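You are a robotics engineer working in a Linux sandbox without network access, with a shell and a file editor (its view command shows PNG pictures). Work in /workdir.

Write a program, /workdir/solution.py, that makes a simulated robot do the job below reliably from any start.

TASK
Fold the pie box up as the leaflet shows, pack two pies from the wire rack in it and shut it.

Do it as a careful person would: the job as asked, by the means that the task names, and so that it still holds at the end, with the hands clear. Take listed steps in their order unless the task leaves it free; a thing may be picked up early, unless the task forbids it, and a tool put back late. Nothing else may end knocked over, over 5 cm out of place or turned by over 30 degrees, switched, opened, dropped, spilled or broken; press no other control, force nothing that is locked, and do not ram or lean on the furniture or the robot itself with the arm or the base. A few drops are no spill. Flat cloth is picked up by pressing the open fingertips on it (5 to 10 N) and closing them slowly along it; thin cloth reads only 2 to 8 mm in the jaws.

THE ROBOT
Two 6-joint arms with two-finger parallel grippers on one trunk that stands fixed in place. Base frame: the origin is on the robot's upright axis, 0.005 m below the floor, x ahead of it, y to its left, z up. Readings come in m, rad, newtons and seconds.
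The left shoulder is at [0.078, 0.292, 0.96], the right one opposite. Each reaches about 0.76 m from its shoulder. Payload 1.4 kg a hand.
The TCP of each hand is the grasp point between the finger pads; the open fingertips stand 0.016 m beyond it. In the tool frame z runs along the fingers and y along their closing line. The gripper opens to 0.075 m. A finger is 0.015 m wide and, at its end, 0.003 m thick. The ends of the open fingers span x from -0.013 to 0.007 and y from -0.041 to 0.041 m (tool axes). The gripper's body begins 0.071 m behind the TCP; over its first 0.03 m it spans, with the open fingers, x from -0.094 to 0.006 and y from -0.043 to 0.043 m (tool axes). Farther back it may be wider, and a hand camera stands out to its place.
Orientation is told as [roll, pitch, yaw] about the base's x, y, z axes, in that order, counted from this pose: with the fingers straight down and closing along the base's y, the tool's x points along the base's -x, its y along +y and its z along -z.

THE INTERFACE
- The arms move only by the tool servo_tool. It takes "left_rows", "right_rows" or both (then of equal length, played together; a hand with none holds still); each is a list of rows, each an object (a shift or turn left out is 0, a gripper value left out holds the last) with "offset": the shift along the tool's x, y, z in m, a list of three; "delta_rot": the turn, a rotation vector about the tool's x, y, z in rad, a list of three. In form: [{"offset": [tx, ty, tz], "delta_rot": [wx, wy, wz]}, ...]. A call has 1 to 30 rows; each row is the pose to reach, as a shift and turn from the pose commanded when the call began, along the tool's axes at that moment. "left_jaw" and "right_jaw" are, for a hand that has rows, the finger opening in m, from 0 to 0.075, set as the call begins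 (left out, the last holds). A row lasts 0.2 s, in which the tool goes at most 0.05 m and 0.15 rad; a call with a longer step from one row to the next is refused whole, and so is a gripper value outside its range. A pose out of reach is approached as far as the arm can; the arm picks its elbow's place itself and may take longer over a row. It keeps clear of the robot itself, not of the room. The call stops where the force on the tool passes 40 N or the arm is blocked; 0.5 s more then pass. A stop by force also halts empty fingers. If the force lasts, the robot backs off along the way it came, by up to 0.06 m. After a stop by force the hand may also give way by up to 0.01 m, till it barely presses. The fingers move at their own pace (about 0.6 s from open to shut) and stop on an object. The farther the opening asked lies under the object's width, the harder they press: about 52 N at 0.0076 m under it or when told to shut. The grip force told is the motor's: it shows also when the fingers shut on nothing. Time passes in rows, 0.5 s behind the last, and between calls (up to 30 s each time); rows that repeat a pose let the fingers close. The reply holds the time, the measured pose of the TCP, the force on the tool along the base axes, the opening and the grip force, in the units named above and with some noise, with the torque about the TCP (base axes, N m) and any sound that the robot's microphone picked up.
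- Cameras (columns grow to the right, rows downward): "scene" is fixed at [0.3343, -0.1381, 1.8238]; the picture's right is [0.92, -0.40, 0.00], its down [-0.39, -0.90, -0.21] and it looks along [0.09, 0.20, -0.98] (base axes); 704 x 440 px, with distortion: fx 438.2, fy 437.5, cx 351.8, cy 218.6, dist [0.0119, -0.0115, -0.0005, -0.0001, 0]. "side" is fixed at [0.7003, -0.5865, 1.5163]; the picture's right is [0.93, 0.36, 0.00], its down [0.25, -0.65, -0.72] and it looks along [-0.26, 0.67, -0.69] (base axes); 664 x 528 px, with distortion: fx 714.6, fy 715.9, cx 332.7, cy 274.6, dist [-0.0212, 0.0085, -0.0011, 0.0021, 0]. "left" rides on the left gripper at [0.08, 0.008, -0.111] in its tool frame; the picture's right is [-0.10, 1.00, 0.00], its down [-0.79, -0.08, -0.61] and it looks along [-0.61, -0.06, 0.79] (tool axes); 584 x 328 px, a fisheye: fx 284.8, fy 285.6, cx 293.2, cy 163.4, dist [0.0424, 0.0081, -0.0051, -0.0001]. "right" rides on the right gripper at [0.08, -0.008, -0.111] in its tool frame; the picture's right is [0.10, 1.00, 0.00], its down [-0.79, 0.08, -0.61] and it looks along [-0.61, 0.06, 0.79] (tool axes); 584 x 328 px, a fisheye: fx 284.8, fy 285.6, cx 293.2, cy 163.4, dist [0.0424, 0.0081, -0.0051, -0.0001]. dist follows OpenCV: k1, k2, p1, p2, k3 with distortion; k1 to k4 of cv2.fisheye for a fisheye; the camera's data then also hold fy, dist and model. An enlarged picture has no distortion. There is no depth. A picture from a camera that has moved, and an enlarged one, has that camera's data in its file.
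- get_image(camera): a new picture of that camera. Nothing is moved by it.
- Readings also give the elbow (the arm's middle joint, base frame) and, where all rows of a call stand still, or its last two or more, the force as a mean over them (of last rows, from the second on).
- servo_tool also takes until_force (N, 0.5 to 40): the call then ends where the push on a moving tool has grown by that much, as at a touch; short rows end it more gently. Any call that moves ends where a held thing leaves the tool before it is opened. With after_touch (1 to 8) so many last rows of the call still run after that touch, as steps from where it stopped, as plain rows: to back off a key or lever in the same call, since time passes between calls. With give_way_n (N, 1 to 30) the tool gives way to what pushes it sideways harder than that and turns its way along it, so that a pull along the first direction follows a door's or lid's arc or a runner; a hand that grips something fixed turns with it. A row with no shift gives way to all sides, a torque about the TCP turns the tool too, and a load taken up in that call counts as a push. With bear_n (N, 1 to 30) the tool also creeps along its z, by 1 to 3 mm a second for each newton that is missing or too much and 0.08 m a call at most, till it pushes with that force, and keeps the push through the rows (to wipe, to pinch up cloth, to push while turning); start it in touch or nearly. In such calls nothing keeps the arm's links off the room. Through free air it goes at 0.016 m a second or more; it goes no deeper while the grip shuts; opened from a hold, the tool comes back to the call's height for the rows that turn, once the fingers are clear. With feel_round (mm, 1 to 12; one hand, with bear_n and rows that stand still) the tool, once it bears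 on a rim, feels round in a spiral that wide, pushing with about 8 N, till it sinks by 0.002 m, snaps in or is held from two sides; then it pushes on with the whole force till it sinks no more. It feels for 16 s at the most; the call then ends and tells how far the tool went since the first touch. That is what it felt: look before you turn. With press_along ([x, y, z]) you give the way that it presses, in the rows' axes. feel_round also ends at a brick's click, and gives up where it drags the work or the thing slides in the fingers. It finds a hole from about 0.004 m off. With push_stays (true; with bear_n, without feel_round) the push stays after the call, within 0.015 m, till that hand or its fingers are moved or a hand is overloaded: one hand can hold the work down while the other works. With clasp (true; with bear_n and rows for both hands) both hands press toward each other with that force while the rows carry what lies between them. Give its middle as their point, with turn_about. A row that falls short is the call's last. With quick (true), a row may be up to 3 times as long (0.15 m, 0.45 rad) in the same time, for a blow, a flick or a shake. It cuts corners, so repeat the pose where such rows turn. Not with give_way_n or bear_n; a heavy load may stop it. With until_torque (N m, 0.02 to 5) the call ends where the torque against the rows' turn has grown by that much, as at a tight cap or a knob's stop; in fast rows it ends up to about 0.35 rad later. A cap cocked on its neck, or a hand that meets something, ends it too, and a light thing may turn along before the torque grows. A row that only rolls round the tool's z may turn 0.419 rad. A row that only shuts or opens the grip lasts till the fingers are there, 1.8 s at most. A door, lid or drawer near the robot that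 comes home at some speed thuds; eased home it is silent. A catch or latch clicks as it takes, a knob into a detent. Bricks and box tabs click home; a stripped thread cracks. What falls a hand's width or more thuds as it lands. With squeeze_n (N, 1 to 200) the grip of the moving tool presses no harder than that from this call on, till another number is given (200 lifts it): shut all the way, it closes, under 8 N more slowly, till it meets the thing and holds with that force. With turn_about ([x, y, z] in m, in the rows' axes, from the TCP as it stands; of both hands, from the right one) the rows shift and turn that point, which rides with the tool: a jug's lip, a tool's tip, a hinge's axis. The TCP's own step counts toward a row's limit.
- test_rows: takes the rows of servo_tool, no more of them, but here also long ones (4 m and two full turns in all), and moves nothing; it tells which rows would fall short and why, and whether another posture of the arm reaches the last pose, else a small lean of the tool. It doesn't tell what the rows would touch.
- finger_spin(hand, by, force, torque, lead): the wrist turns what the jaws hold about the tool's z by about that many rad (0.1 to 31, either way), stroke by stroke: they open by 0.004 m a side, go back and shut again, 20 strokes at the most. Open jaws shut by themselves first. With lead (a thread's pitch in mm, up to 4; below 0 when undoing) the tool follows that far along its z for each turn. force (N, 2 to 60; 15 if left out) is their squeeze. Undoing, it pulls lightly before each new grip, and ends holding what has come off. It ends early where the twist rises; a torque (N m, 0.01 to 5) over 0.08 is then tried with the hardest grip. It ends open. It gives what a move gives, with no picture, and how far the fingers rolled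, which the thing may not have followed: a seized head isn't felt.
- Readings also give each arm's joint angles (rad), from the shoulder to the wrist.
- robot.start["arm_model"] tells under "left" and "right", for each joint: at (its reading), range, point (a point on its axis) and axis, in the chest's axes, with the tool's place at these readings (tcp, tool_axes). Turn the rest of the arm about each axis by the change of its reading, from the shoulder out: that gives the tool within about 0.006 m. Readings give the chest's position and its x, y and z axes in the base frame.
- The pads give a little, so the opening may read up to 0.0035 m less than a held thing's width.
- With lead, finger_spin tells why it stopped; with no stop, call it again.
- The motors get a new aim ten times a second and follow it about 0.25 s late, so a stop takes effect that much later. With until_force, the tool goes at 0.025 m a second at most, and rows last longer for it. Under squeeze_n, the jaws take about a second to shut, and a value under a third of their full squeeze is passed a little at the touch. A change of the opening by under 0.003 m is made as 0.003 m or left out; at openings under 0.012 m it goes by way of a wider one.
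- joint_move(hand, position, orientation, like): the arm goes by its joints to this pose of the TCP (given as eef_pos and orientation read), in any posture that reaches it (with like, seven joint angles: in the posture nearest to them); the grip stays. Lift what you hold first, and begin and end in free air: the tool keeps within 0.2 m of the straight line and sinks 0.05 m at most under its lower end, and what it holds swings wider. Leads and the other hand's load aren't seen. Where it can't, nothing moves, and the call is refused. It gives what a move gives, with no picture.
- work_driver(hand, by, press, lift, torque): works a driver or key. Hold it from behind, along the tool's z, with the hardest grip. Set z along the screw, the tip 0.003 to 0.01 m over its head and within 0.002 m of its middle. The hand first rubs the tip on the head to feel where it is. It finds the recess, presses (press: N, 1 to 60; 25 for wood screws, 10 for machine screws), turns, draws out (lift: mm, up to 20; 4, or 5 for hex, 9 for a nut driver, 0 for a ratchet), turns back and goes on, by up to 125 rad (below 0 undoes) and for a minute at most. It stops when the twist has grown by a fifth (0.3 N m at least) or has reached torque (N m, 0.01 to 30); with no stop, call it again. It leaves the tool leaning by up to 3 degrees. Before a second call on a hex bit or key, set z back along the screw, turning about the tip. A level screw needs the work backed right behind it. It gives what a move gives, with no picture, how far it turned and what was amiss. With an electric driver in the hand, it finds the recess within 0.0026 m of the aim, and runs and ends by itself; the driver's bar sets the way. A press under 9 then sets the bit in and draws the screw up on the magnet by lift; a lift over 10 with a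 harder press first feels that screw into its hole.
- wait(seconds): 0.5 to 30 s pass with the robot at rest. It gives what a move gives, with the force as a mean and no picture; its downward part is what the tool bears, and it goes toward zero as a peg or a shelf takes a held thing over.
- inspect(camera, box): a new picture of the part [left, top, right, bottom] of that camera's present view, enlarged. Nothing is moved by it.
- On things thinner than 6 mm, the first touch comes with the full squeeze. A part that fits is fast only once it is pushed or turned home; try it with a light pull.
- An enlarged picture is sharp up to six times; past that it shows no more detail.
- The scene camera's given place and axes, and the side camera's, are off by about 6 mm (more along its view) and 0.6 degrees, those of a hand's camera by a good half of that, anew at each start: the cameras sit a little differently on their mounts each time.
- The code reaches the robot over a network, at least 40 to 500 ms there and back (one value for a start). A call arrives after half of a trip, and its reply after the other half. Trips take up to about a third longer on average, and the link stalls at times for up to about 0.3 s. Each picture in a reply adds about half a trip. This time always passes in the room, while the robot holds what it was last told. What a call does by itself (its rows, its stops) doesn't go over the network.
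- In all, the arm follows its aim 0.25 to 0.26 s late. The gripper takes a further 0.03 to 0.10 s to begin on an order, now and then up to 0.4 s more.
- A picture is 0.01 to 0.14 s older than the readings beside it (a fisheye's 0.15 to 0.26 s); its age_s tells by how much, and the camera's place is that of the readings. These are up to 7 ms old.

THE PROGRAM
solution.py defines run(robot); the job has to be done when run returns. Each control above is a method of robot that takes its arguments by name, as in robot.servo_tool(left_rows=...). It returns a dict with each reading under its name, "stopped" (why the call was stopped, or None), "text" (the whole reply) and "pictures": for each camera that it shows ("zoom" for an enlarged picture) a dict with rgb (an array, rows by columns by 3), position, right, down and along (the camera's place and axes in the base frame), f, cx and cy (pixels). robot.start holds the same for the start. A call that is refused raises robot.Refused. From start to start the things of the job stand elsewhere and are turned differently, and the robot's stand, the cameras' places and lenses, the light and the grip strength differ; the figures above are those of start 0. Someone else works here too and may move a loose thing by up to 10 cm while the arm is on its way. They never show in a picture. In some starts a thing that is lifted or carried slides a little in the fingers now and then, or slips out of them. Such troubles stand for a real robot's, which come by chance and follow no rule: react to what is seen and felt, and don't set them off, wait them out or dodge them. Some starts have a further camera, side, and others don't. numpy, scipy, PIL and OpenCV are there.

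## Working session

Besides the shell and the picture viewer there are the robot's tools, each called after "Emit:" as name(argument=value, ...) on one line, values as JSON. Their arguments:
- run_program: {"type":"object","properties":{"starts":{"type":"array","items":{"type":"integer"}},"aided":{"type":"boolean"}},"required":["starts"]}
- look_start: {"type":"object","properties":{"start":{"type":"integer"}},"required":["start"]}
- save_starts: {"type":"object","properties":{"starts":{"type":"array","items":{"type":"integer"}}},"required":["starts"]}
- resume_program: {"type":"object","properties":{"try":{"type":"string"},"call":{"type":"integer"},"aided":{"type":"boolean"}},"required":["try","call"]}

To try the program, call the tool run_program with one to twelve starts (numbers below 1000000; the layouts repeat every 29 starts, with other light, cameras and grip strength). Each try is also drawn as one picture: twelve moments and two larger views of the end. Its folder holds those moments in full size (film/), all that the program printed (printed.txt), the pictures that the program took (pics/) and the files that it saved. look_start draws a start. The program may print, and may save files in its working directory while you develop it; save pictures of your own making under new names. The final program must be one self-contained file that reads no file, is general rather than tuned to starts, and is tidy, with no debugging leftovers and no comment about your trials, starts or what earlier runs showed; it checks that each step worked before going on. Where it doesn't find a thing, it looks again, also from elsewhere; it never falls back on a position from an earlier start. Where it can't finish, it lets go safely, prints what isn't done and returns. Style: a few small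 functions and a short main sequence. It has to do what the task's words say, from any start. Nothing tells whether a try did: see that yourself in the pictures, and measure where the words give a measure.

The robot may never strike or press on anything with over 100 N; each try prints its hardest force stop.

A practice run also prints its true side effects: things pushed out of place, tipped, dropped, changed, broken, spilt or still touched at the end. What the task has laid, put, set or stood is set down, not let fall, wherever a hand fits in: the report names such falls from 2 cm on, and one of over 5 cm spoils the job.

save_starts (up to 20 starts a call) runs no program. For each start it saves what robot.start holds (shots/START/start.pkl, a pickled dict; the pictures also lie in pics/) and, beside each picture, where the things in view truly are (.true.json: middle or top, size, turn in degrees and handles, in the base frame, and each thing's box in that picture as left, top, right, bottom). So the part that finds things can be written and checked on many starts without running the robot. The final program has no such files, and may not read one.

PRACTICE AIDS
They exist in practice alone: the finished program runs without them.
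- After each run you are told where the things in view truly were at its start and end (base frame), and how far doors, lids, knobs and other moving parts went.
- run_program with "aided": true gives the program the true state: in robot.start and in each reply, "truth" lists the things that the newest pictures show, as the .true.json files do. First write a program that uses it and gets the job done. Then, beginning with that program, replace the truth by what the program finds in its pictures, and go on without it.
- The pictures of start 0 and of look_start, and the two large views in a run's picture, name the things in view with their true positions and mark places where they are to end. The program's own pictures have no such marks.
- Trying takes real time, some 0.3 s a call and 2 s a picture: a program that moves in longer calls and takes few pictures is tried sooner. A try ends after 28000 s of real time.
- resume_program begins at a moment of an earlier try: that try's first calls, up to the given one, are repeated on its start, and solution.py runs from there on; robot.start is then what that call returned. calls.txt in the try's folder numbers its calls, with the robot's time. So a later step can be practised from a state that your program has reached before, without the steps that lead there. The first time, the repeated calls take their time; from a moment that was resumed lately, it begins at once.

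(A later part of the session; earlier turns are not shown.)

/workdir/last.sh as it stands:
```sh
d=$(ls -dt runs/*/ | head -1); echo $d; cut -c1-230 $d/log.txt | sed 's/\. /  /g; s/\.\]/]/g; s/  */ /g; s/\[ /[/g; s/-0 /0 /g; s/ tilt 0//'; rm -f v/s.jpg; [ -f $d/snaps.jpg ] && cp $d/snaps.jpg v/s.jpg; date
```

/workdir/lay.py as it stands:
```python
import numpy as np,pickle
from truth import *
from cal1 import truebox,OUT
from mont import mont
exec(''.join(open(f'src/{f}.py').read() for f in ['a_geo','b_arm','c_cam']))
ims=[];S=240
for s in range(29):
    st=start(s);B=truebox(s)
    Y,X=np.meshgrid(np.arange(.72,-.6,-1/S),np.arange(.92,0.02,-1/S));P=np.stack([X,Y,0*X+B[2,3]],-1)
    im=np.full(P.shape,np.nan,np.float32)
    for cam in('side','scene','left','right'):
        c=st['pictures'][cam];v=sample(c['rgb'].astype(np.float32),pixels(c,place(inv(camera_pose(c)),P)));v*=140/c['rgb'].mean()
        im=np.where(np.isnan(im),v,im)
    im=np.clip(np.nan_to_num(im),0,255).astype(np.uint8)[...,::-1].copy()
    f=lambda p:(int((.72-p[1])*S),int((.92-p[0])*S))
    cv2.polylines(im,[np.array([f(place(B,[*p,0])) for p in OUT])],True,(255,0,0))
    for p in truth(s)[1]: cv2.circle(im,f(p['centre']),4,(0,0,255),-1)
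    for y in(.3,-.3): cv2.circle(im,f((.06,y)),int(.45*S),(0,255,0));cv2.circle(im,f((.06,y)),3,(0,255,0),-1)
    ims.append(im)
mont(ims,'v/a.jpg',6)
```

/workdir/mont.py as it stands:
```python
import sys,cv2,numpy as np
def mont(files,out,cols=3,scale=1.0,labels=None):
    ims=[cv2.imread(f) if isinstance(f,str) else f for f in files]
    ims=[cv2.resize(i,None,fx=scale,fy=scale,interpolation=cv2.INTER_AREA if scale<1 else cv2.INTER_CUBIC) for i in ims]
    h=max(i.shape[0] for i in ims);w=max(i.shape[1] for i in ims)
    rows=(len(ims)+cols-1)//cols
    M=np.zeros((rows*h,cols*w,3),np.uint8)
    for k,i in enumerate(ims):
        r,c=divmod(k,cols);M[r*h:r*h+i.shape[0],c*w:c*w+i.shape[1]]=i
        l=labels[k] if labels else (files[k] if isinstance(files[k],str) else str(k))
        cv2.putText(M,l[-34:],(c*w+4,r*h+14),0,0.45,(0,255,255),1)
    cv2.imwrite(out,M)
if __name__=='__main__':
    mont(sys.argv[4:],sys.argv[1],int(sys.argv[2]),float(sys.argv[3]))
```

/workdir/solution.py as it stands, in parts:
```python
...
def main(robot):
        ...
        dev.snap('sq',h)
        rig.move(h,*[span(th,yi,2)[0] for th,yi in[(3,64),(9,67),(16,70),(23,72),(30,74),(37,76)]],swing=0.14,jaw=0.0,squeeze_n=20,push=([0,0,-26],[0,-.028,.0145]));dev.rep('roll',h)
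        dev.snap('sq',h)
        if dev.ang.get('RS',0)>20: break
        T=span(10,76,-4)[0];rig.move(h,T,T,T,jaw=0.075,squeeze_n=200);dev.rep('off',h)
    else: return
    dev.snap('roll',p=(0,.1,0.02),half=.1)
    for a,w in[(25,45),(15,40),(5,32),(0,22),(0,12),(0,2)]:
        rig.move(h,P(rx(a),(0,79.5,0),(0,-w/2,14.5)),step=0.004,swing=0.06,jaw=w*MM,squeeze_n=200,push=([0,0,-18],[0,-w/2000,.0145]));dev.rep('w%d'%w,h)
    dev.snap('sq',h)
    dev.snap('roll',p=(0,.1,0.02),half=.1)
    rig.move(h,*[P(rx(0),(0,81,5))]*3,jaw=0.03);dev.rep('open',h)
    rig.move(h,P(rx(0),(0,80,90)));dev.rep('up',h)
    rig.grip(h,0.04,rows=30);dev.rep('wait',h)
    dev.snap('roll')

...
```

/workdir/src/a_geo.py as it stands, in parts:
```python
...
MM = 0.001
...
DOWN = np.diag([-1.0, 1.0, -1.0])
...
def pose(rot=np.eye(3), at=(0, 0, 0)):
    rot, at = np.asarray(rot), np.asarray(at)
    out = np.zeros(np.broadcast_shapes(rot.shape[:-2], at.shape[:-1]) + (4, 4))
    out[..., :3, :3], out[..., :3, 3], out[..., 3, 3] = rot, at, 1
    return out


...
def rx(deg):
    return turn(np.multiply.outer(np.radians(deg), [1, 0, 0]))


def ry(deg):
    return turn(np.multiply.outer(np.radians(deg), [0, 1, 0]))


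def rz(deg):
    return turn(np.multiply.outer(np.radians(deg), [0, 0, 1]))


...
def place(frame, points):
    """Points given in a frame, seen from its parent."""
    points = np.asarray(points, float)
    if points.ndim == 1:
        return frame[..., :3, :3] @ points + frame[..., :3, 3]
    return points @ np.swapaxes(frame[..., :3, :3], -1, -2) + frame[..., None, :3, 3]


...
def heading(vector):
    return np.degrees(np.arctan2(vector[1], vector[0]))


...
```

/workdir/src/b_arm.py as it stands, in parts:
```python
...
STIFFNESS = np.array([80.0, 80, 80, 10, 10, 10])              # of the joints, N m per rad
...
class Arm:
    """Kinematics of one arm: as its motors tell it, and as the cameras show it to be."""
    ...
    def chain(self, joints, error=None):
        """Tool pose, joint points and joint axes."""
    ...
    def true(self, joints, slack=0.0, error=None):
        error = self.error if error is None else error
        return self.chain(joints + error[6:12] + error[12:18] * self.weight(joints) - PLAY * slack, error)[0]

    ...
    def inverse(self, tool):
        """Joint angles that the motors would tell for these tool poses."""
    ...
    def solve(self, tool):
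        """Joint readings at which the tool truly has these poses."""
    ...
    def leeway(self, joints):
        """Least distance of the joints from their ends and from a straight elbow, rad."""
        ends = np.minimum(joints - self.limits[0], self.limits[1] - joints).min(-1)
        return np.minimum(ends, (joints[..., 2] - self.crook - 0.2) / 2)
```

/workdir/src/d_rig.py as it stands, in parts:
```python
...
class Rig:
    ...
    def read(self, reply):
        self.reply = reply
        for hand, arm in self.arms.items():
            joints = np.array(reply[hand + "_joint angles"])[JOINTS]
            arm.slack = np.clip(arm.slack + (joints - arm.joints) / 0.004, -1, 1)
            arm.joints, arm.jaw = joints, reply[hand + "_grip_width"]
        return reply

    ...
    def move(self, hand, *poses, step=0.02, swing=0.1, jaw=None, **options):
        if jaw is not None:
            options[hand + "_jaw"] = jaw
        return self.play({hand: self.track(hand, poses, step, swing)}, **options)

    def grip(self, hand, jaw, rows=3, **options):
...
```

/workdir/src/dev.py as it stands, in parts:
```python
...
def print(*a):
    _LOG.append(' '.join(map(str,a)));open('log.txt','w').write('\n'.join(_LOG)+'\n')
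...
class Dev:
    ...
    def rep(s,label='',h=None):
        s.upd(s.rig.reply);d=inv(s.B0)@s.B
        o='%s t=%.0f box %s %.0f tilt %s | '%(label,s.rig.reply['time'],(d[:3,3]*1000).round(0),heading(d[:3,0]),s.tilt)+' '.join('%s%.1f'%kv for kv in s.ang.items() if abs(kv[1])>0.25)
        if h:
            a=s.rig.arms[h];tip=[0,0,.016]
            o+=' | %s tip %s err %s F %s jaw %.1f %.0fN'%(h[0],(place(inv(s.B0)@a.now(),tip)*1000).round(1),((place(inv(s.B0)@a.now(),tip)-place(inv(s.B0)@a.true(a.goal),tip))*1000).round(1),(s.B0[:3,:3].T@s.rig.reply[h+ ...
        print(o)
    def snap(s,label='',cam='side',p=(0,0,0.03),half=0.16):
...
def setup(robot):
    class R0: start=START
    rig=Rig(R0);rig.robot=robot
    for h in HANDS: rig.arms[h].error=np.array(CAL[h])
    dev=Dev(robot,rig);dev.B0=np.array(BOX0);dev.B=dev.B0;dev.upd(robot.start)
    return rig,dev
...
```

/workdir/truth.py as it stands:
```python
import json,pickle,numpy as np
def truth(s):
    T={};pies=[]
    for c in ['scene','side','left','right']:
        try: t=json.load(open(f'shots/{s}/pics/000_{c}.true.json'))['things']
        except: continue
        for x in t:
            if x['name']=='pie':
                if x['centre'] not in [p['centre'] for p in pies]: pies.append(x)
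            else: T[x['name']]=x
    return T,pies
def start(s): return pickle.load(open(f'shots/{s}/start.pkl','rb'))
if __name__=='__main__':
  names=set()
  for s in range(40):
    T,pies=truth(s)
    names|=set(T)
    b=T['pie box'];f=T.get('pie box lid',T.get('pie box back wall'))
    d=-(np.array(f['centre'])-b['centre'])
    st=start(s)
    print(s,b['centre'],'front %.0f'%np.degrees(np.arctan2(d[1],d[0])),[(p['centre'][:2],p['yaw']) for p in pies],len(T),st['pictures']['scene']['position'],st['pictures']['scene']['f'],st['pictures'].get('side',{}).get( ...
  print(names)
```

View /workdir/v/a.jpg

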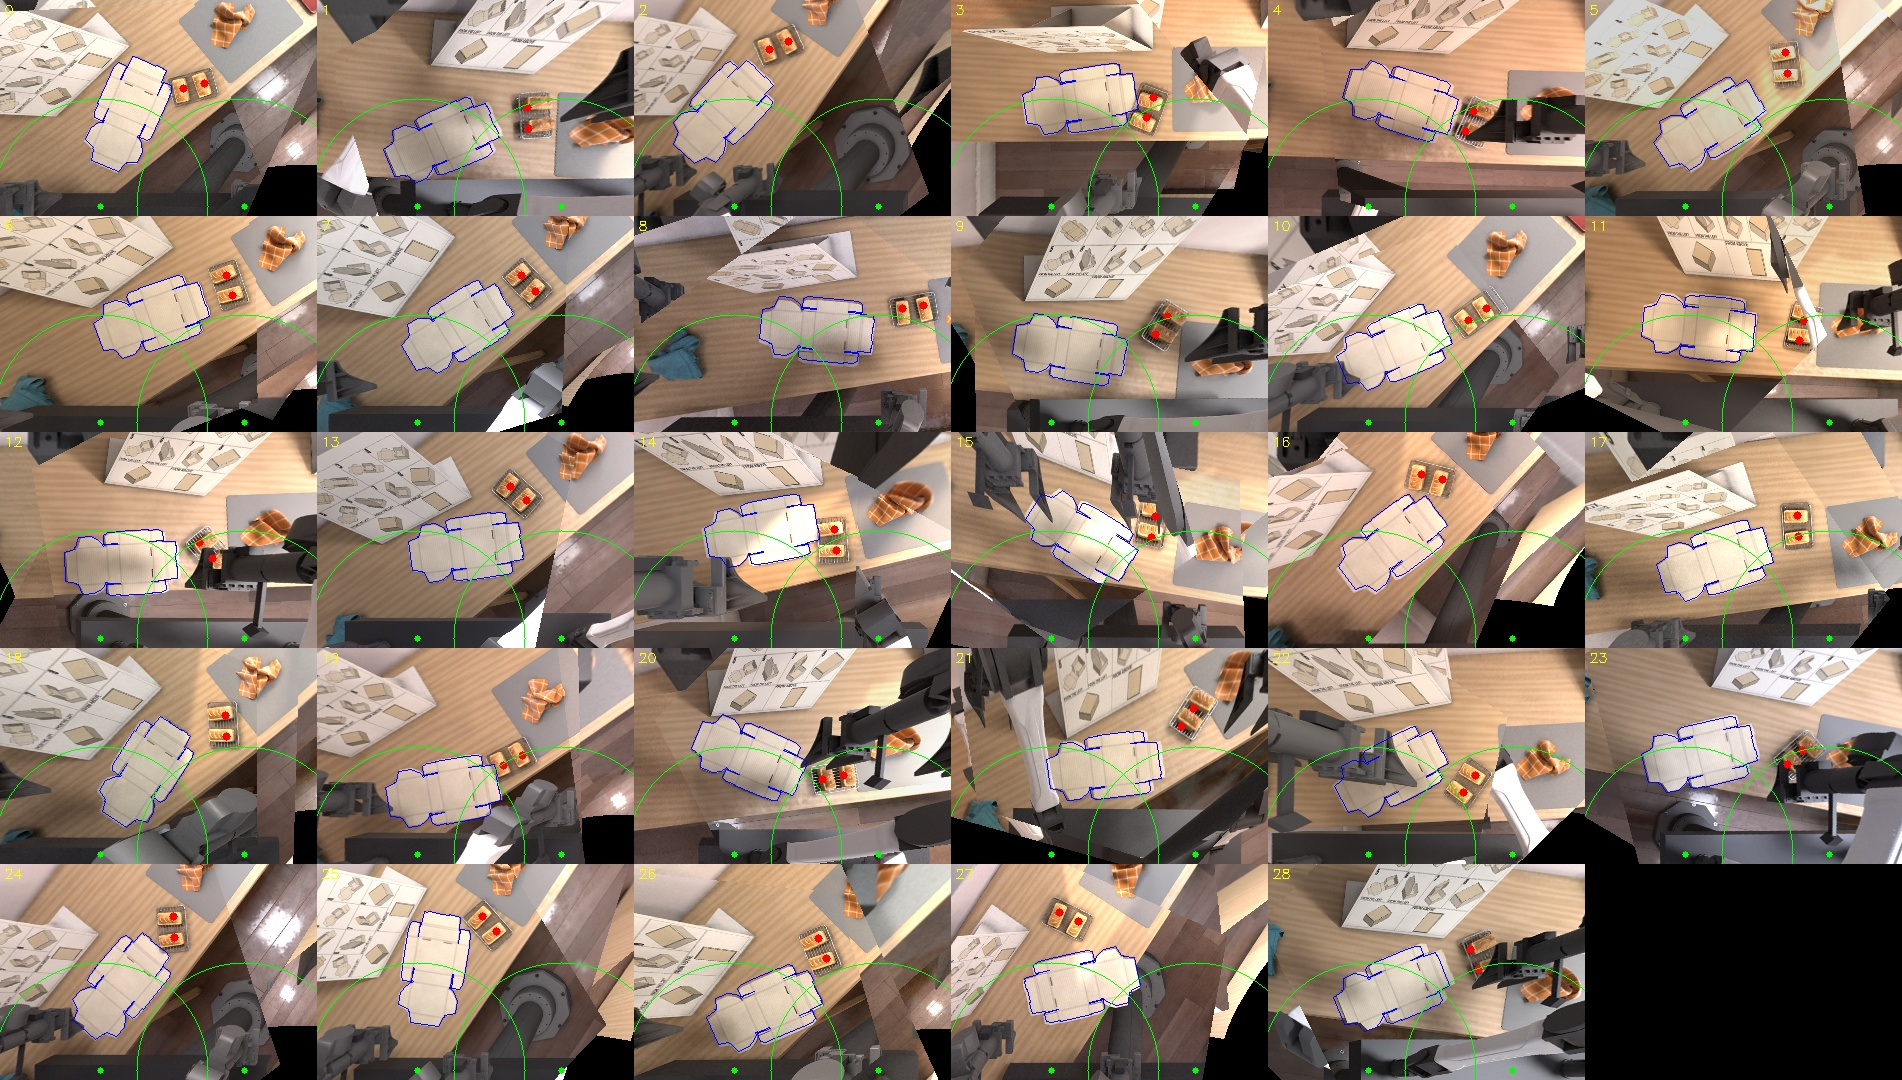

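```bash
cd /workdir
python3 - <<'EOF'
import numpy as np,pickle
exec(''.join(open(f'src/{f}.py').read() for f in ['a_geo','b_arm','c_cam']))
np.set_printoptions(precision=3,suppress=True,linewidth=200)
from truth import *
st=start(1);a=Arm('left',st);print(a.limits,a.foot)
r=np.arange(0.1,0.9,0.005)
for z in(0.73,0.80,0.88):
  print('z',z)
  for spin in(0,90):
    o=[]
    for p in(-50,-40,-30,-20,-10,0,10,20,30,45,60,80):
        T=pose(ry(-p)@rz(spin)@DOWN,np.c_[r+.06,0*r+.3,0*r+z])@pose(at=[0,0,-.015]);ok=a.leeway(a.solve(T))>0.06
        o.append('%d:%s'%(p,'%.0f-%.0f'%(r[ok].min()*100,r[ok].max()*100) if ok.any() else '-'))
    print(' spin',spin,' '.join(o))
for s in range(29):
    T,p=truth(s);o=[]
    for x in p:
        c=np.array(x['centre'][:2]);d=[c-[.06,y] for y in(.3,-.3)];o.append(' '.join('%s%.2f/%3.0f'%(n,norm(v),(x['yaw']+90-heading(v)+90)%180-90) for n,v in zip('LR',d)))
    if max(min(norm(np.array(x['centre'][:2])-[.06,y]) for y in(.3,-.3)) for x in p)>0.5: print(s,' | '.join(o),len(p))
EOF
```

```text
[[-2.583 -1.536  0.035 -1.536  0.035 -2.059]
 [ 3.019  2.059  3.054  1.536  3.107  2.059]] [0.06 0.3  0.96]
z 0.73
 spin 0 -50:10-24 -40:10-29 -30:10-34 -20:10-40 -10:10-44 0:10-48 10:12-53 20:17-57 30:21-62 45:27-68 60:37-72 80:55-75
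 spin 90 -50:10-25 -40:10-31 -30:10-37 -20:10-43 -10:10-48 0:11-53 10:16-57 20:20-61 30:24-66 45:29-71 60:10-74 80:12-74
z 0.8
 spin 0 -50:10-21 -40:10-26 -30:10-32 -20:10-37 -10:10-43 0:10-48 10:10-52 20:10-57 30:17-61 45:26-68 60:32-73 80:51-77
 spin 90 -50:10-21 -40:10-27 -30:10-34 -20:10-41 -10:10-47 0:10-52 10:10-56 20:16-61 30:22-65 45:30-71 60:10-75 80:12-77
z 0.88
 spin 0 -50:10-13 -40:10-18 -30:10-24 -20:10-31 -10:10-39 0:10-45 10:10-50 20:10-54 30:10-59 45:14-66 60:27-72 80:38-77
 spin 90 -50:- -40:10-16 -30:10-24 -20:10-34 -10:10-42 0:10-49 10:10-54 20:10-59 30:10-64 45:10-70 60:10-75 80:12-78
0 L0.60/ 47 R0.55/-15 | L0.67/ 59 R0.54/  1 2
2 L0.67/ 32 R0.80/-15 | L0.72/ 45 R0.78/ -2 2
5 L0.76/-46 R0.67/ 85 | L0.70/-49 R0.58/ 76 2
6 L0.76/-28 R0.53/-79 | L0.81/-27 R0.62/-74 2
7 L0.74/ -1 R0.56/-54 | L0.75/-15 R0.63/-65 2
8 L0.85/ 62 R0.48/ 18 | L0.93/ 71 R0.52/ 34 2
13 L0.74/ -5 R0.67/-56 | L0.73/ -6 R0.59/-58 2
15 L0.59/-59 R0.46/ 52 | L0.67/-56 R0.53/ 65 2
16 L0.72/  8 R0.78/-39 | L0.73/  8 R0.72/-41 2
17 L0.69/-48 R0.53/ 75 | L0.63/-35 R0.45/ 80 2
18 L0.78/-41 R0.59/ 89 | L0.72/-43 R0.50/ 81 2
21 L0.85/-75 R0.61/ 60 | L0.76/-81 R0.54/ 48 2
24 L0.63/-52 R0.62/ 71 | L0.71/-63 R0.71/ 67 2
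25 L0.66/-21 R0.64/-76 | L0.70/-21 R0.72/-71 2
26 L0.65/-32 R0.60/-89 | L0.60/-33 R0.51/ 83 2
27 L0.66/-20 R0.87/-64 | L0.63/-20 R0.79/-68 2
28 L0.62/-24 R0.44/-90 | L0.66/-24 R0.53/-83 2
```

```bash
cd /workdir && cat > src/t.py <<'EOF'
def main(robot):
    rig,dev=setup(robot);B=dev.B0
    h='left';A=rig.arms[h]
    def K(at,out,roll,w,pitch=0):
        # anchor tip at `at`, other finger toward heading `out`
        R=rz(out-90)@rx(roll)@ry(pitch)@DOWN;s=1
        T=B@pose(R,np.array(at)*MM)
        if abs(A.inverse(T)[5])>abs(A.inverse(T@pose(rz(180)))[5]): T=T@pose(rz(180));s=-1
        pt=np.array([0,-s*w/2,14.5])*MM
        return T@pose(at=-pt),pt
    def go(*keys,P=0,**k):
        Ts=[K(*x) for x in keys]
        rig.move(h,*[t[0] for t in Ts],push=([0,0,-P],Ts[-1][1]),**k)
    for s,nm in((1,'RS'),(-1,'LS')):
      def span(th,yi,z=0):
        t=np.radians(th);O=np.array([81.5+50.8*np.cos(t)+1.6*np.sin(t),50.8*np.sin(t)-1.6*np.cos(t)]);I=np.array([yi,1.6])
        return (0,s*yi,z),90*s,heading(O-I),norm(O-I)
      for k in range(3):
        B=dev.B0=dev.B
        go(span(0,61,80),span(0,61,10),jaw=0.075)
        go(span(0,61,0),step=0.003)
        go(*[span(0,61,0)]*3,P=21);dev.rep('down',h)
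        rig.grip(h,0.0,rows=1,squeeze_n=8);dev.rep('jaw',h)
        dev.snap('sq',h)
        go(*[span(th,yi) for th,yi in zip([2,5,9,13,18,23,28,33,38],np.linspace(64,80,9))],swing=0.14,jaw=0.0,squeeze_n=17,P=21);dev.rep('roll',h)
        dev.snap('sq',h)
        if dev.ang.get(nm,0)>20 or 'truth' not in robot.start: break
        go(*[span(10,76,6)]*3,jaw=0.075,squeeze_n=200);dev.rep('off',h)
      else: continue
      C=(0,s*80,0)
      for w,w2 in[(55,46),(50,40)]:
        go((C,90*s,0,w),jaw=w*MM,squeeze_n=200,P=14,swing=0.07);dev.rep('back',h)
        go((C,90*s,0,w2),jaw=w2*MM,P=14);dev.rep('shut',h)
        go((C,90*s,30,w2),P=14,swing=0.07);dev.rep('roll',h)
      dev.snap('roll',p=(0,.1*s,0.02),half=.1)
      for a,w in[(0,38),(6,24),(6,14),(0,1),(-18,1)]:
        go((C,90*s,a,w),jaw=w*MM,P=12,swing=0.07);dev.rep('w%d'%w,h)
      go((C,90*s,0,3),P=2,swing=0.07);dev.rep('w%d'%w,h)
      go(((0,s*80,80),90*s,0,3),jaw=0.03);dev.rep('up',h)
      rig.grip(h,0.04,rows=30);dev.rep('wait',h)
      dev.snap('roll')
EOF
python3 build.py 1 t
```

```text
dry calls 38
```

Emit:
run_program(starts=[1], aided=true)

```text
start 1: the program ran to its end; ended at 36 s after 14 calls; force stops 1, the hardest at 40 N; side effects: none; picture: runs/024_start1/film.png
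truly, at the start (base frame, m): pie box middle [0.352, 0.151, 0.725], turned 23.0 degrees; pie middle [0.383, -0.16, 0.751], turned -173.0 degrees; pie box inside top [0.351, 0.152, 0.726], turned 23.0 degrees; pie middle [0.471, -0.155, 0.751], turned -180.0 degrees; wire rack middle [0.427, -0.157, 0.73], turned 93.0 degrees; pie box inner wall middle [0.41, 0.01, 0.725], turned to -0.0 degrees (shut 90.0, open 0.0); pie box wall top middle [0.399, 0.036, 0.725], turned to -0.0 degrees (shut 90.0, open 0.0); pie box left front ear middle [0.289, 0.022, 0.725], turned to -0.0 degrees (shut 90.0, open 0.0); pie box back wall middle [0.315, 0.238, 0.725], turned to -0.0 degrees (shut 90.0, open 0.0); pie box left back ear middle [0.217, 0.197, 0.725], turned to 0.0 degrees (shut 90.0, open 0.0); pie box left side middle [0.253, 0.109, 0.725], turned to 0.0 degrees (shut 90.0, open 0.0); pie box front wall middle [0.388, 0.063, 0.725], turned to -0.0 degrees (shut 90.0, open 0.0); pie box lid middle [0.281, 0.321, 0.725], turned to 0.0 degrees (shut 90.0, open 0.0); pie box left lid wing middle [0.191, 0.287, 0.725], turned to 0.0 degrees (shut 90.0, open 0.0); pie box right back ear middle [0.415, 0.279, 0.725], turned to 0.0 degrees (shut 90.0, open 0.0); pie box right side middle [0.451, 0.192, 0.725], turned to -0.0 degrees (shut 90.0, open 0.0)
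truly, at the end (base frame, m): pie box middle [0.346, 0.149, 0.725], turned 22.0 degrees; pie middle [0.383, -0.16, 0.751], turned -173.0 degrees; pie box inside top [0.345, 0.15, 0.727], turned 22.0 degrees; pie middle [0.471, -0.155, 0.751], turned -180.0 degrees; pie box right side middle [0.443, 0.187, 0.737], turned to 28.6 degrees (shut 90.0, open 0.0); pie box right front ear middle [0.478, 0.099, 0.737], turned to 0.0 degrees (shut 90.0, open 0.0); pie box right back ear middle [0.407, 0.275, 0.737], turned to 0.0 degrees (shut 90.0, open 0.0); pie box front wall middle [0.381, 0.061, 0.725], turned to 0.0 degrees (shut 90.0, open 0.0); pie box back wall middle [0.311, 0.237, 0.725], turned to -0.0 degrees (shut 90.0, open 0.0); pie box wall top middle [0.392, 0.034, 0.725], turned to -0.0 degrees (shut 90.0, open 0.0); pie box inner wall middle [0.402, 0.008, 0.725], turned to -0.0 degrees (shut 90.0, open 0.0); pie box right lid wing middle [0.366, 0.358, 0.725], turned to 0.0 degrees (shut 90.0, open 0.0); pie box left side middle [0.246, 0.109, 0.725], turned to 0.1 degrees (shut 90.0, open 0.0); wire rack middle [0.427, -0.157, 0.73], turned 93.0 degrees; pie box lid middle [0.278, 0.32, 0.725], turned to 0.0 degrees (shut 90.0, open 0.0); pie box left front ear middle [0.282, 0.021, 0.725], turned to 0.0 degrees (shut 90.0, open 0.0)
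truly, parts that move: pie box inner wall turns from 90 (shut) to 0 (open) degrees: -0 at the start, -0 to -0 on the way, -0 at the end; pie box wall top turns from 90 (shut) to 0 (open) degrees: -0 at the start, -0 to -0 on the way, -0 at the end; pie box left front ear turns from 90 (shut) to 0 (open) degrees: -0 at the start, -0 to -0 on the way, 0 at the end; pie box back wall turns from 90 (shut) to 0 (open) degrees: -0 at the start, -0 to -0 on the way, -0 at the end; pie box left back ear turns from 90 (shut) to 0 (open) degrees: 0 at the start, 0 to 0.1 on the way, 0.1 at the end; pie box left side turns from 90 (shut) to 0 (open) degrees: 0 at the start, 0 to 0.1 on the way, 0.1 at the end; pie box front wall turns from 90 (shut) to 0 (open) degrees: -0 at the start, -0 to -0 on the way, 0 at the end; pie box lid turns from 90 (shut) to 0 (open) degrees: 0 at the start, 0 to 0 on the way, 0 at the end
```

```bash
cd /workdir && sh last.sh | sed 's/tip \[[^]]*\]//'
```

```text
runs/024_start1/
down t=7 box [0 0 0] 0 | | l  err [1.1 0.7 -1.3] F [5 4 22] jaw 75.0 0N
jaw t=13 box [0 1 0] 0 | | l  err [0.9 0.3 -1.3] F [4 1 21] jaw 72.0 11N
roll t=17 box [0 -2 0] -1 | RS17.8 | l  err [-1.7 -13.7 -2.2] F [2 0 22] jaw 53.7 0N
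off t=20 box [0 -2 0] -1 | RS17.8 | l  err [1.8 0 0.4] F [0 -1 0] jaw 75.0 0N
down t=26 box [0 0 0] 0 | RS17.8 | l  err [-0.9 0.8 -2 ] F [0 -2 21] jaw 74.4 0N
jaw t=32 box [0 2 0] 0 | RS17.8 | l  err [-0.8 0.9 -2.1] F [-1 0 23] jaw 70.2 5N
NOTE stopped in row 9 (left hand): the force on the tool passed its limit at 40 N (the readings are from after the stop); the commanded pose is now the measured one ['stops so far: 1, the hardest at 40 N', 'stopped in row 9 (left 
EXC Trouble('stopped in row 9 (left hand): the force on the tool passed its limit at 40 N (the readings are from after the stop); the commanded pose is now the measured one') [('run', 337), ('main', 363), ('go', 351), ('move', 284
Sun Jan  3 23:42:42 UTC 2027
```

```bash
cd /workdir && python3 - <<'EOF'
s=open('src/t.py').read()
s=s.replace("zip([2,5,9,13,18,23,28,33,38],np.linspace(64,80,9))],swing=0.14,jaw=0.0,squeeze_n=17,P=21)","zip(np.linspace(3,28,9),np.linspace(63,78,9))],swing=0.14,jaw=0.0,squeeze_n=15,P=20)").replace(">20 or",">8 or")
s=s.replace("[(55,46),(50,40)]","[(55,48),(52,43),(46,36)]").replace("swing=0.07","swing=0.06")
open('src/t.py','w').write(s)
EOF
python3 build.py 1 t
```

```text
dry calls 44
```

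Emit:
run_program(starts=[1], aided=true)

```text
start 1: the program ran to its end; ended at 119 s after 52 calls; force stops 0; side effects: none; picture: runs/025_start1/film.png
truly, at the start (base frame, m): pie box middle [0.352, 0.151, 0.725], turned 23.0 degrees; pie middle [0.383, -0.16, 0.751], turned -173.0 degrees; pie box inside top [0.351, 0.152, 0.726], turned 23.0 degrees; pie middle [0.471, -0.155, 0.751], turned -180.0 degrees; wire rack middle [0.427, -0.157, 0.73], turned 93.0 degrees; pie box inner wall middle [0.41, 0.01, 0.725], turned to -0.0 degrees (shut 90.0, open 0.0); pie box wall top middle [0.399, 0.036, 0.725], turned to -0.0 degrees (shut 90.0, open 0.0); pie box left front ear middle [0.289, 0.022, 0.725], turned to -0.0 degrees (shut 90.0, open 0.0); pie box back wall middle [0.315, 0.238, 0.725], turned to -0.0 degrees (shut 90.0, open 0.0); pie box left back ear middle [0.217, 0.197, 0.725], turned to 0.0 degrees (shut 90.0, open 0.0); pie box left side middle [0.253, 0.109, 0.725], turned to 0.0 degrees (shut 90.0, open 0.0); pie box front wall middle [0.388, 0.063, 0.725], turned to -0.0 degrees (shut 90.0, open 0.0); pie box lid middle [0.281, 0.321, 0.725], turned to 0.0 degrees (shut 90.0, open 0.0); pie box left lid wing middle [0.191, 0.287, 0.725], turned to 0.0 degrees (shut 90.0, open 0.0); pie box right back ear middle [0.415, 0.279, 0.725], turned to 0.0 degrees (shut 90.0, open 0.0); pie box right side middle [0.451, 0.192, 0.725], turned to -0.0 degrees (shut 90.0, open 0.0)
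truly, at the end (base frame, m): pie box middle [0.393, 0.167, 0.725], turned 24.0 degrees; pie middle [0.383, -0.16, 0.751], turned -173.0 degrees; pie box inside top [0.393, 0.169, 0.727], turned 24.0 degrees; pie middle [0.471, -0.155, 0.751], turned -180.0 degrees; pie box left side middle [0.297, 0.125, 0.736], turned to 24.4 degrees (shut 90.0, open 0.0); pie box left back ear middle [0.259, 0.211, 0.736], turned to 0.0 degrees (shut 90.0, open 0.0); pie box left front ear middle [0.336, 0.038, 0.736], turned to -0.0 degrees (shut 90.0, open 0.0); pie box back wall middle [0.355, 0.254, 0.725], turned to -0.0 degrees (shut 90.0, open 0.0); pie box front wall middle [0.431, 0.08, 0.725], turned to 0.1 degrees (shut 90.0, open 0.0); pie box wall top middle [0.443, 0.054, 0.725], turned to -0.0 degrees (shut 90.0, open 0.0); wire rack middle [0.427, -0.157, 0.73], turned 93.0 degrees; pie box left lid wing middle [0.23, 0.3, 0.725], turned to 0.0 degrees (shut 90.0, open 0.0); pie box inner wall middle [0.455, 0.028, 0.725], turned to -0.0 degrees (shut 90.0, open 0.0); pie box lid middle [0.319, 0.336, 0.725], turned to 0.0 degrees (shut 90.0, open 0.0); pie box right side middle [0.491, 0.21, 0.728], turned to 6.5 degrees (shut 90.0, open 0.0); pie box right back ear middle [0.453, 0.296, 0.728], turned to 0.0 degrees (shut 90.0, open 0.0)
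truly, parts that move: pie box inner wall turns from 90 (shut) to 0 (open) degrees: -0 at the start, -0 to -0 on the way, -0 at the end; pie box wall top turns from 90 (shut) to 0 (open) degrees: -0 at the start, -0 to -0 on the way, -0 at the end; pie box left front ear turns from 90 (shut) to 0 (open) degrees: -0 at the start, -0 to -0 on the way, -0 at the end; pie box back wall turns from 90 (shut) to 0 (open) degrees: -0 at the start, -0 to 0.2 on the way, -0 at the end; pie box left back ear turns from 90 (shut) to 0 (open) degrees: 0 at the start, 0 to 0 on the way, 0 at the end; pie box left side turns from 90 (shut) to 0 (open) degrees: 0 at the start, 0 to 51.6 on the way, 24.4 at the end; pie box front wall turns from 90 (shut) to 0 (open) degrees: -0 at the start, -0 to 0.2 on the way, 0.1 at the end; pie box lid turns from 90 (shut) to 0 (open) degrees: 0 at the start, 0 to 0 on the way, 0 at the end
```

```bash
cd /workdir && sh last.sh | sed 's/tip \[[^]]*\]//'
```

```text
runs/025_start1/
down t=7 box [0 0 0] 0 | | l  err [1.4 1.6 -1.5] F [2 1 22] jaw 75.0 0N
jaw t=13 box [0 1 0] 0 | | l  err [0.3 0.1 -1.7] F [2 -1 21] jaw 71.7 10N
roll t=17 box [0 1 0] 0 | RS32.1 | l  err [0.4 -10.6 0.2] F [1 1 20] jaw 67.5 7N
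back t=20 box [0 0 0] 0 | RS0.3 | l  err [1.5 -11.9 -0.1] F [-2 -9 15] jaw 54.3 0N
shut t=21 box [0 0 1] -1 | RS0.4 | l  err [2.6 -6.9 0.2] F [3 0 11] jaw 48.0 0N
roll t=24 box [0 0 0] -1 | RS6.7 | l  err [0 -7.9 -1 ] F [4 2 13] jaw 47.7 0N
back t=27 box [0 0 0] -1 | | l  err [1.7 -6.3 -0.8] F [-2 -7 14] jaw 51.6 0N
shut t=28 box [0 0 0] -1 | RF0.6 | l  err [2.5 -0.8 -0.5] F [5 6 10] jaw 42.6 0N
roll t=31 box [0 0 0] -1 | RS6.3 RF0.6 | l  err [2 -2.3 -0.2] F [5 3 12] jaw 42.0 0N
back t=34 box [0 0 0] -1 | RS0.8 RF0.6 | l  err [2.6 -0.7 -0.3] F [-3 -7 16] jaw 45.9 0N
shut t=35 box [0 0 0] -1 | RS0.5 RF0.6 | l  err [2.7 1.1 -0.6] F [3 4 12] jaw 36.0 1N
roll t=38 box [0 0 0] -1 | RS6.3 RF0.6 | l  err [1.4 -0.5 -0.2] F [5 3 11] jaw 35.4 0N
w38 t=42 box [0 0 1] -1 tilt 1 | RS1.5 RF0.6 | l  err [2.5 1.2 -0.3] F [-2 -4 13] jaw 38.4 0N
w24 t=43 box [0 1 0] 0 | RS4.8 RF0.6 RW0.3 | l  err [1.4 4.1 -0.3] F [4 4 9] jaw 24.0 0N
w14 t=44 box [0 3 0] 0 | RS4.9 RF0.6 RW0.3 | l  err [1.8 6.2 -0.1] F [4 4 10] jaw 13.8 0N
w1 t=45 box [0 5 0] 0 | RS4.8 RF0.6 RW0.3 | l  err [1.2 5.8 -0.5] F [-3 -4 12] jaw 0.0 38N
w1 t=48 box [0 5 0] 0 | RS4.8 RF0.6 RW0.3 | l  err [1.6 8.3 -0.2] F [-5 -7 13] jaw 0.0 39N
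w1 t=50 box [0 5 0] 0 | RS5.2 RF0.6 RW0.3 | l  err [1.6 6.5 2 ] F [6 6 -0] jaw 0.0 39N
up t=52 box [0 10 0] 0 | RS6.3 RF0.6 RW0.3 | l  err [-1.7 1.3 -0.6] F [3 4 -4] jaw 30.0 0N
wait t=59 box [0 10 0] 0 | RS6.3 RF0.6 RW0.3 | l  err [-2.1 1 -0.6] F [-1 0 -3] jaw 39.9 0N
down t=66 box [0 0 0] 0 | RS6.3 RF0.6 | l  err [0.9 -1.8 -0.1] F [0 3 24] jaw 74.4 0N
jaw t=72 box [0 -1 0] 0 | RS6.3 RF0.6 | l  err [0.9 -1.8 -0.1] F [1 2 20] jaw 72.6 5N
roll t=76 box [0 -1 0] 0 | LS31.8 RS6.3 RF0.6 | l  err [1 9.8 0.7] F [1 -1 20] jaw 68.7 8N
back t=79 box [-1 4 0] 1 | LS12.2 RS6.3 RF0.6 | l  err [1.3 4.1 -0.5] F [2 2 11] jaw 54.6 0N
shut t=80 box [-1 4 0] 1 | LS12.8 RS6.3 RF0.5 | l  err [1.1 0.7 -0.3] F [-1 -3 14] jaw 48.9 6N
roll t=83 box [-1 4 0] 1 | LS42.9 RS6.3 RF0.5 | l  err [1.7 3.6 -0.4] F [-2 -4 16] jaw 48.0 1N
back t=86 box [-1 4 0] 1 | LS16.9 RS6.3 RF0.5 | l  err [1.2 0.6 -0.2] F [2 3 11] jaw 51.9 0N
shut t=87 box [0 2 0] 1 | LS17.6 RS6.3 RF0.5 | l  err [0.5 -3.5 0.1] F [-2 -4 16] jaw 45.9 14N
roll t=90 box [0 2 0] 1 | LS47.8 RS6.3 RF0.5 | l  err [0.9 0.7 0.9] F [-2 -5 16] jaw 45.9 14N
back t=93 box [0 2 0] 1 | LS19.0 RS6.3 RF0.5 | l  err [1.6 -1.8 0.9] F [2 2 14] jaw 45.3 12N
shut t=94 box [0 3 0] 1 | LS21.9 RS6.4 RF0.5 | l  err [0.5 -7.1 2.6] F [-2 -4 18] jaw 39.6 20N
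roll t=97 box [0 3 0] 1 | LS51.6 RS6.4 RF0.5 | l  err [0.8 -2.2 5.4] F [-3 -4 19] jaw 39.6 20N
w38 t=101 box [0 3 0] 1 | LS22.4 RS6.4 RF0.5 | l  err [1 -6 3.5] F [-2 -1 11] jaw 39.6 10N
w24 t=102 box [0 4 0] 1 | LS35.8 RS6.4 RF0.5 | l  err [1.1 -12.9 10.4] F [-3 -7 22] jaw 29.7 30N
w14 t=103 box [0 4 0] 1 | LS42.4 RS6.4 RF0.5 | l  err [0.8 -16.8 15.5] F [3 -5 24] jaw 23.4 46N
w1 t=105 box [0 4 0] 1 | LS44.6 RS6.4 RF0.5 | l  err [-0.8 -22.2 18.2] F [3 -6 24] jaw 18.3 50N
w1 t=107 box [1 28 0] 0 | LS24.6 RS6.5 RF0.5 | l  err [-0.4 -6.6 7.8] F [0 -6 21] jaw 16.8 50N
w1 t=110 box [1 29 0] 0 | LS49.5 RS6.5 RF0.5 | l  err [0.7 1.8 22.7] F [-1 -6 23] jaw 12.3 50N
up t=112 box [1 34 0] 1 | LS24.4 RS6.5 | l  err [0.2 0.5 -0.6] F [1 -1 -4] jaw 30.3 0N
wait t=118 box [1 34 0] 1 | LS24.4 RS6.5 | l  err [0.1 0.6 -0.6] F [0 1 -2] jaw 40.2 0N
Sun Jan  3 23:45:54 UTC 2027
```

```bash
cd /workdir
cat > src/t.py <<'EOF'
def main(robot):
    rig,dev=setup(robot);B=dev.B0
    h='left';A=rig.arms[h]
    def K(at,out,roll,w,pitch=0):
        R=rz(out-90)@rx(roll)@ry(pitch)@DOWN;s=1
        T=B@pose(R,np.array(at)*MM)
        if abs(A.inverse(T)[5])>abs(A.inverse(T@pose(rz(180)))[5]): T=T@pose(rz(180));s=-1
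        pt=np.array([0,-s*w/2,14.5])*MM
        return T@pose(at=-pt),pt
    def go(*keys,P=0,**k):
        Ts=[K(*x) for x in keys]
        rig.move(h,*[t[0] for t in Ts],push=([0,0,-P],Ts[-1][1]),**k)
    def tq():
        M,P,Ax=A.chain(A.joints);J=np.c_[np.cross(Ax,place(B,[0,.0815,0])-P),Ax];w=np.linalg.solve(J,STIFFNESS*(A.order-A.joints));print('    F',(B[:3,:3].T@w[:3]).round(1),'M',(B[:3,:3].T@w[3:]).round(2))
    for s,nm in((1,'RS'),):
      def span(th,yi,z=0):
        t=np.radians(th);O=np.array([81.5+50.8*np.cos(t)+1.6*np.sin(t),50.8*np.sin(t)-1.6*np.cos(t)]);I=np.array([yi,1.6])
        return (0,s*yi,z),90*s,heading(O-I),norm(O-I)
      go(span(0,61,80),span(0,61,10),jaw=0.075)
      go(span(0,61,0),step=0.003)
      go(*[span(0,61,0)]*3,P=20);dev.rep('down',h)
      rig.grip(h,0.0,rows=1,squeeze_n=8);dev.rep('jaw',h)
      dev.snap('sq',h)
      go(*[span(th,yi) for th,yi in zip(np.linspace(3,50,16),np.linspace(62,68,16))],swing=0.14,jaw=0.0,squeeze_n=15,P=19);dev.rep('roll',h);tq()
      go(*[span(50,68,8)]*3,jaw=0.075,squeeze_n=200);dev.rep('off',h)
      for k in range(4):
        B=dev.B0=dev.B;th=dev.ang.get(nm,25+15*k)
        w=51*np.cos(np.radians(th))+3
        C=(0,s*79,0)
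        go(((0,s*76,6),90*s,0,w+16),jaw=(w+16)*MM,swing=0.1);dev.rep('back',h)
        go(*[(C,90*s,0,w+6)]*3,P=8);rig.grip(h,0,rows=1,squeeze_n=14);w=A.jaw*1000;dev.rep('shut',h)
        go((C,90*s,55,w),P=8,swing=0.07);dev.rep('roll',h);tq()
        if k==1:
            dev.snap('roll',p=(0,.1*s,0.02),half=.1)
            go(*[((0,s*79,6),90*s,55,75)]*3,jaw=0.075,squeeze_n=200);go(((0,s*70,6),90*s,0,75));dev.rep('free',h)
            go(*[(C,90*s,0,w+6)]*3,P=8,jaw=(w+6)*MM);rig.grip(h,w*MM,rows=1);go((C,90*s,55,w),P=8,swing=0.07);dev.rep('again',h)
            for i in range(3): rig.move(h,*[A.true(A.goal)]*30,push=([0,0,-8],[0,-w/2000,.0145]))
            dev.rep('held',h)
        rig.grip(h,min(w+10,75)*MM,rows=1,squeeze_n=200)
      go(((0,s*70,6),90*s,0,40),jaw=0.04);dev.rep('free',h)
      go(((0,s*70,80),90*s,0,40));dev.rep('up',h)
      for i in range(3): rig.grip(h,0.04,rows=30);dev.rep('wait',h)
      dev.snap('roll')
EOF
python3 build.py 1 t
```

```text
dry calls 39
```

Emit:
run_program(starts=[1], aided=true)

```text
start 1: the program ran to its end; ended at 59 s after 22 calls; force stops 0; side effects: pie box right side is still touched; picture: runs/026_start1/film.png
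truly, at the start (base frame, m): pie box middle [0.352, 0.151, 0.725], turned 23.0 degrees; pie middle [0.383, -0.16, 0.751], turned -173.0 degrees; pie box inside top [0.351, 0.152, 0.726], turned 23.0 degrees; pie middle [0.471, -0.155, 0.751], turned -180.0 degrees; wire rack middle [0.427, -0.157, 0.73], turned 93.0 degrees; pie box inner wall middle [0.41, 0.01, 0.725], turned to -0.0 degrees (shut 90.0, open 0.0); pie box wall top middle [0.399, 0.036, 0.725], turned to -0.0 degrees (shut 90.0, open 0.0); pie box left front ear middle [0.289, 0.022, 0.725], turned to -0.0 degrees (shut 90.0, open 0.0); pie box back wall middle [0.315, 0.238, 0.725], turned to -0.0 degrees (shut 90.0, open 0.0); pie box left back ear middle [0.217, 0.197, 0.725], turned to 0.0 degrees (shut 90.0, open 0.0); pie box left side middle [0.253, 0.109, 0.725], turned to 0.0 degrees (shut 90.0, open 0.0); pie box front wall middle [0.388, 0.063, 0.725], turned to -0.0 degrees (shut 90.0, open 0.0); pie box lid middle [0.281, 0.321, 0.725], turned to 0.0 degrees (shut 90.0, open 0.0); pie box left lid wing middle [0.191, 0.287, 0.725], turned to 0.0 degrees (shut 90.0, open 0.0); pie box right back ear middle [0.415, 0.279, 0.725], turned to 0.0 degrees (shut 90.0, open 0.0); pie box right side middle [0.451, 0.192, 0.725], turned to -0.0 degrees (shut 90.0, open 0.0)
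truly, at the end (base frame, m): pie box middle [0.326, 0.139, 0.729], turned 24.0 degrees; pie middle [0.383, -0.16, 0.751], turned -173.0 degrees; pie box inside top [0.325, 0.14, 0.73], turned 24.0 degrees; pie middle [0.471, -0.155, 0.751], turned -180.0 degrees; pie box right side middle [0.423, 0.182, 0.727], turned to 7.1 degrees (shut 90.0, open 0.0); pie box right back ear middle [0.385, 0.268, 0.728], turned to 1.3 degrees (shut 90.0, open 0.0); pie box right front ear middle [0.462, 0.095, 0.728], turned to 1.3 degrees (shut 90.0, open 0.0); pie box back wall middle [0.287, 0.225, 0.729], turned to 0.2 degrees (shut 90.0, open 0.0); pie box front wall middle [0.364, 0.052, 0.729], turned to 0.9 degrees (shut 90.0, open 0.0); pie box wall top middle [0.376, 0.026, 0.729], turned to -0.0 degrees (shut 90.0, open 0.0); pie box inner wall middle [0.388, 0.0, 0.73], turned to -0.0 degrees (shut 90.0, open 0.0); pie box right lid wing middle [0.337, 0.349, 0.726], turned to 1.3 degrees (shut 90.0, open 0.0); wire rack middle [0.427, -0.157, 0.73], turned 93.0 degrees; pie box lid middle [0.25, 0.307, 0.729], turned to 0.3 degrees (shut 90.0, open 0.0); pie box left side middle [0.228, 0.095, 0.733], turned to 0.0 degrees (shut 90.0, open 0.0); pie box left back ear middle [0.19, 0.181, 0.733], turned to 0.0 degrees (shut 90.0, open 0.0)
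truly, parts that move: pie box inner wall turns from 90 (shut) to 0 (open) degrees: -0 at the start, -0 to -0 on the way, -0 at the end; pie box wall top turns from 90 (shut) to 0 (open) degrees: -0 at the start, -0 to -0 on the way, -0 at the end; pie box left front ear turns from 90 (shut) to 0 (open) degrees: -0 at the start, -0 to -0 on the way, 0 at the end; pie box back wall turns from 90 (shut) to 0 (open) degrees: -0 at the start, -0 to 2.2 on the way, 0.2 at the end; pie box left back ear turns from 90 (shut) to 0 (open) degrees: 0 at the start, 0 to 0 on the way, 0 at the end; pie box left side turns from 90 (shut) to 0 (open) degrees: 0 at the start, 0 to 0 on the way, 0 at the end; pie box front wall turns from 90 (shut) to 0 (open) degrees: -0 at the start, -0 to 1.4 on the way, 0.9 at the end; pie box lid turns from 90 (shut) to 0 (open) degrees: 0 at the start, 0 to 0.8 on the way, 0.3 at the end
```

```bash
cd /workdir && sh last.sh | sed 's/tip \[[^]]*\]//'
```

```text
runs/026_start1/
down t=7 box [0 0 0] 0 | | l  err [-1.7 0.1 -1.6] F [-1 -4 20] jaw 74.4 0N
jaw t=13 box [0 0 0] 0 | | l  err [-2.3 -0.1 -1.5] F [-1 -3 22] jaw 73.2 9N
roll t=18 box [0 0 0] -1 | RS9.9 | l  err [-3.5 -14.7 -9.1] F [2 -3 23] jaw 37.2 0N
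 F [-1.4 3.5 -22.6] M [1 -0.1 -0.17]
off t=20 box [0 0 0] -1 | RS9.9 | l  err [-0.2 -0.3 1.3] F [2 1 -7] jaw 75.0 0N
back t=22 box [0 0 0] 0 | RS9.9 | l  err [0.7 -0.4 0.5] F [-6 -8 2] jaw 69.0 0N
shut t=30 box [1 0 0] 0 | RS10.9 | l  err [0.7 -0.9 0 ] F [1 3 10] jaw 47.1 12N
roll t=34 box [1 0 0] 0 | RS70.6 | l  err [-0.5 1.2 5.3] F [-3 -2 11] jaw 36.6 8N
 F [0.9 1.6 -14.2] M [0.83 0.25 0.01]
back t=38 box [-1 -4 2] 0 tilt 2 | RS15.3 BW0.6 | l  err [1.1 -1.5 3.8] F [-6 -8 4] jaw 35.7 0N
shut t=43 box [-1 -4 10] 0 tilt 7 | RS7.4 FW1.4 BW1.8 LID0.8 RW1.2 | l  err [2.1 0.7 0.1] F [1 0 10] jaw 0.0 36N
roll t=47 box [-3 -6 9] -2 tilt 6 | RS7.2 FW1.3 BW1.3 LID0.8 RW1.2 | l  err [1.3 3 -0.4] F [1 1 8] jaw 0.0 36N
 F [-2.6 -2.9 -11 ] M [1.4 -0.29 -0.9 ]
free t=53 box [-2 -9 0] -2 | RS18.5 FW0.9 RW1.2 | l  err [1.2 -0.5 0.8] F [-5 -6 1] jaw 75.0 0N
NOTE stopped in row 10 (left hand): the held thing left the tool; the commanded pose is now the measured one ['stopped in row 10 (left hand): the held thing left the tool; the commanded pose is now the measured one']
EXC Trouble('stopped in row 10 (left hand): the held thing left the tool; the commanded pose is now the measured one') [('run', 337), ('main', 374), ('go', 350), ('move', 284), ('play', 271)]
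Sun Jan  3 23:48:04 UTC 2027
```

```bash
cd /workdir && python3 - <<'EOF'
s=open('src/t.py').read()
i=s.index("      go(*[span(th,yi) for th,yi in zip(np.linspace(3,50")
s=s[:i]+'''      go(*[span(th,yi) for th,yi in zip(np.linspace(3,34,11),np.linspace(62,72,11))],swing=0.14,jaw=0.0,squeeze_n=15,P=20);dev.rep('roll',h)
      go(*[span(30,68,8)]*3,jaw=0.075,squeeze_n=200);dev.rep('off',h)
      for k,a in enumerate([45,45,45,55,55,55]):
        B=dev.B0=dev.B;th=dev.ang.get(nm,25+12*k)
        w=max(51*np.cos(np.radians(th))+3,5)
        C=(0,s*79,0)
        go(((0,s*76,70),90*s,0,w+16),((0,s*76,6),90*s,0,w+16),jaw=(w+16)*MM,swing=0.13)
        go(*[(C,90*s,0,w+4)]*3,P=8);rig.grip(h,0,rows=1,squeeze_n=12);w=A.jaw*1000;dev.rep('shut',h)
        go((C,90*s,a,w),P=6,swing=0.07);dev.rep('roll',h)
        if k==2:
            for i in range(4): rig.read(robot.wait(seconds=8)) if 'truth' in robot.start else 0
            dev.rep('held',h)
        go(*[((0,s*70,8),90*s,a-10,w+20)]*2,((0,s*70,8),90*s,0,60),((0,s*70,70),90*s,0,60),jaw=0.07,squeeze_n=200,swing=0.13);dev.rep('free',h)
      for i in range(3): rig.grip(h,0.04,rows=30);dev.rep('wait',h)
      dev.snap('roll')
'''
open('src/t.py','w').write(s)
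EOF
python3 build.py 1 t
```

```text
dry calls 39
```

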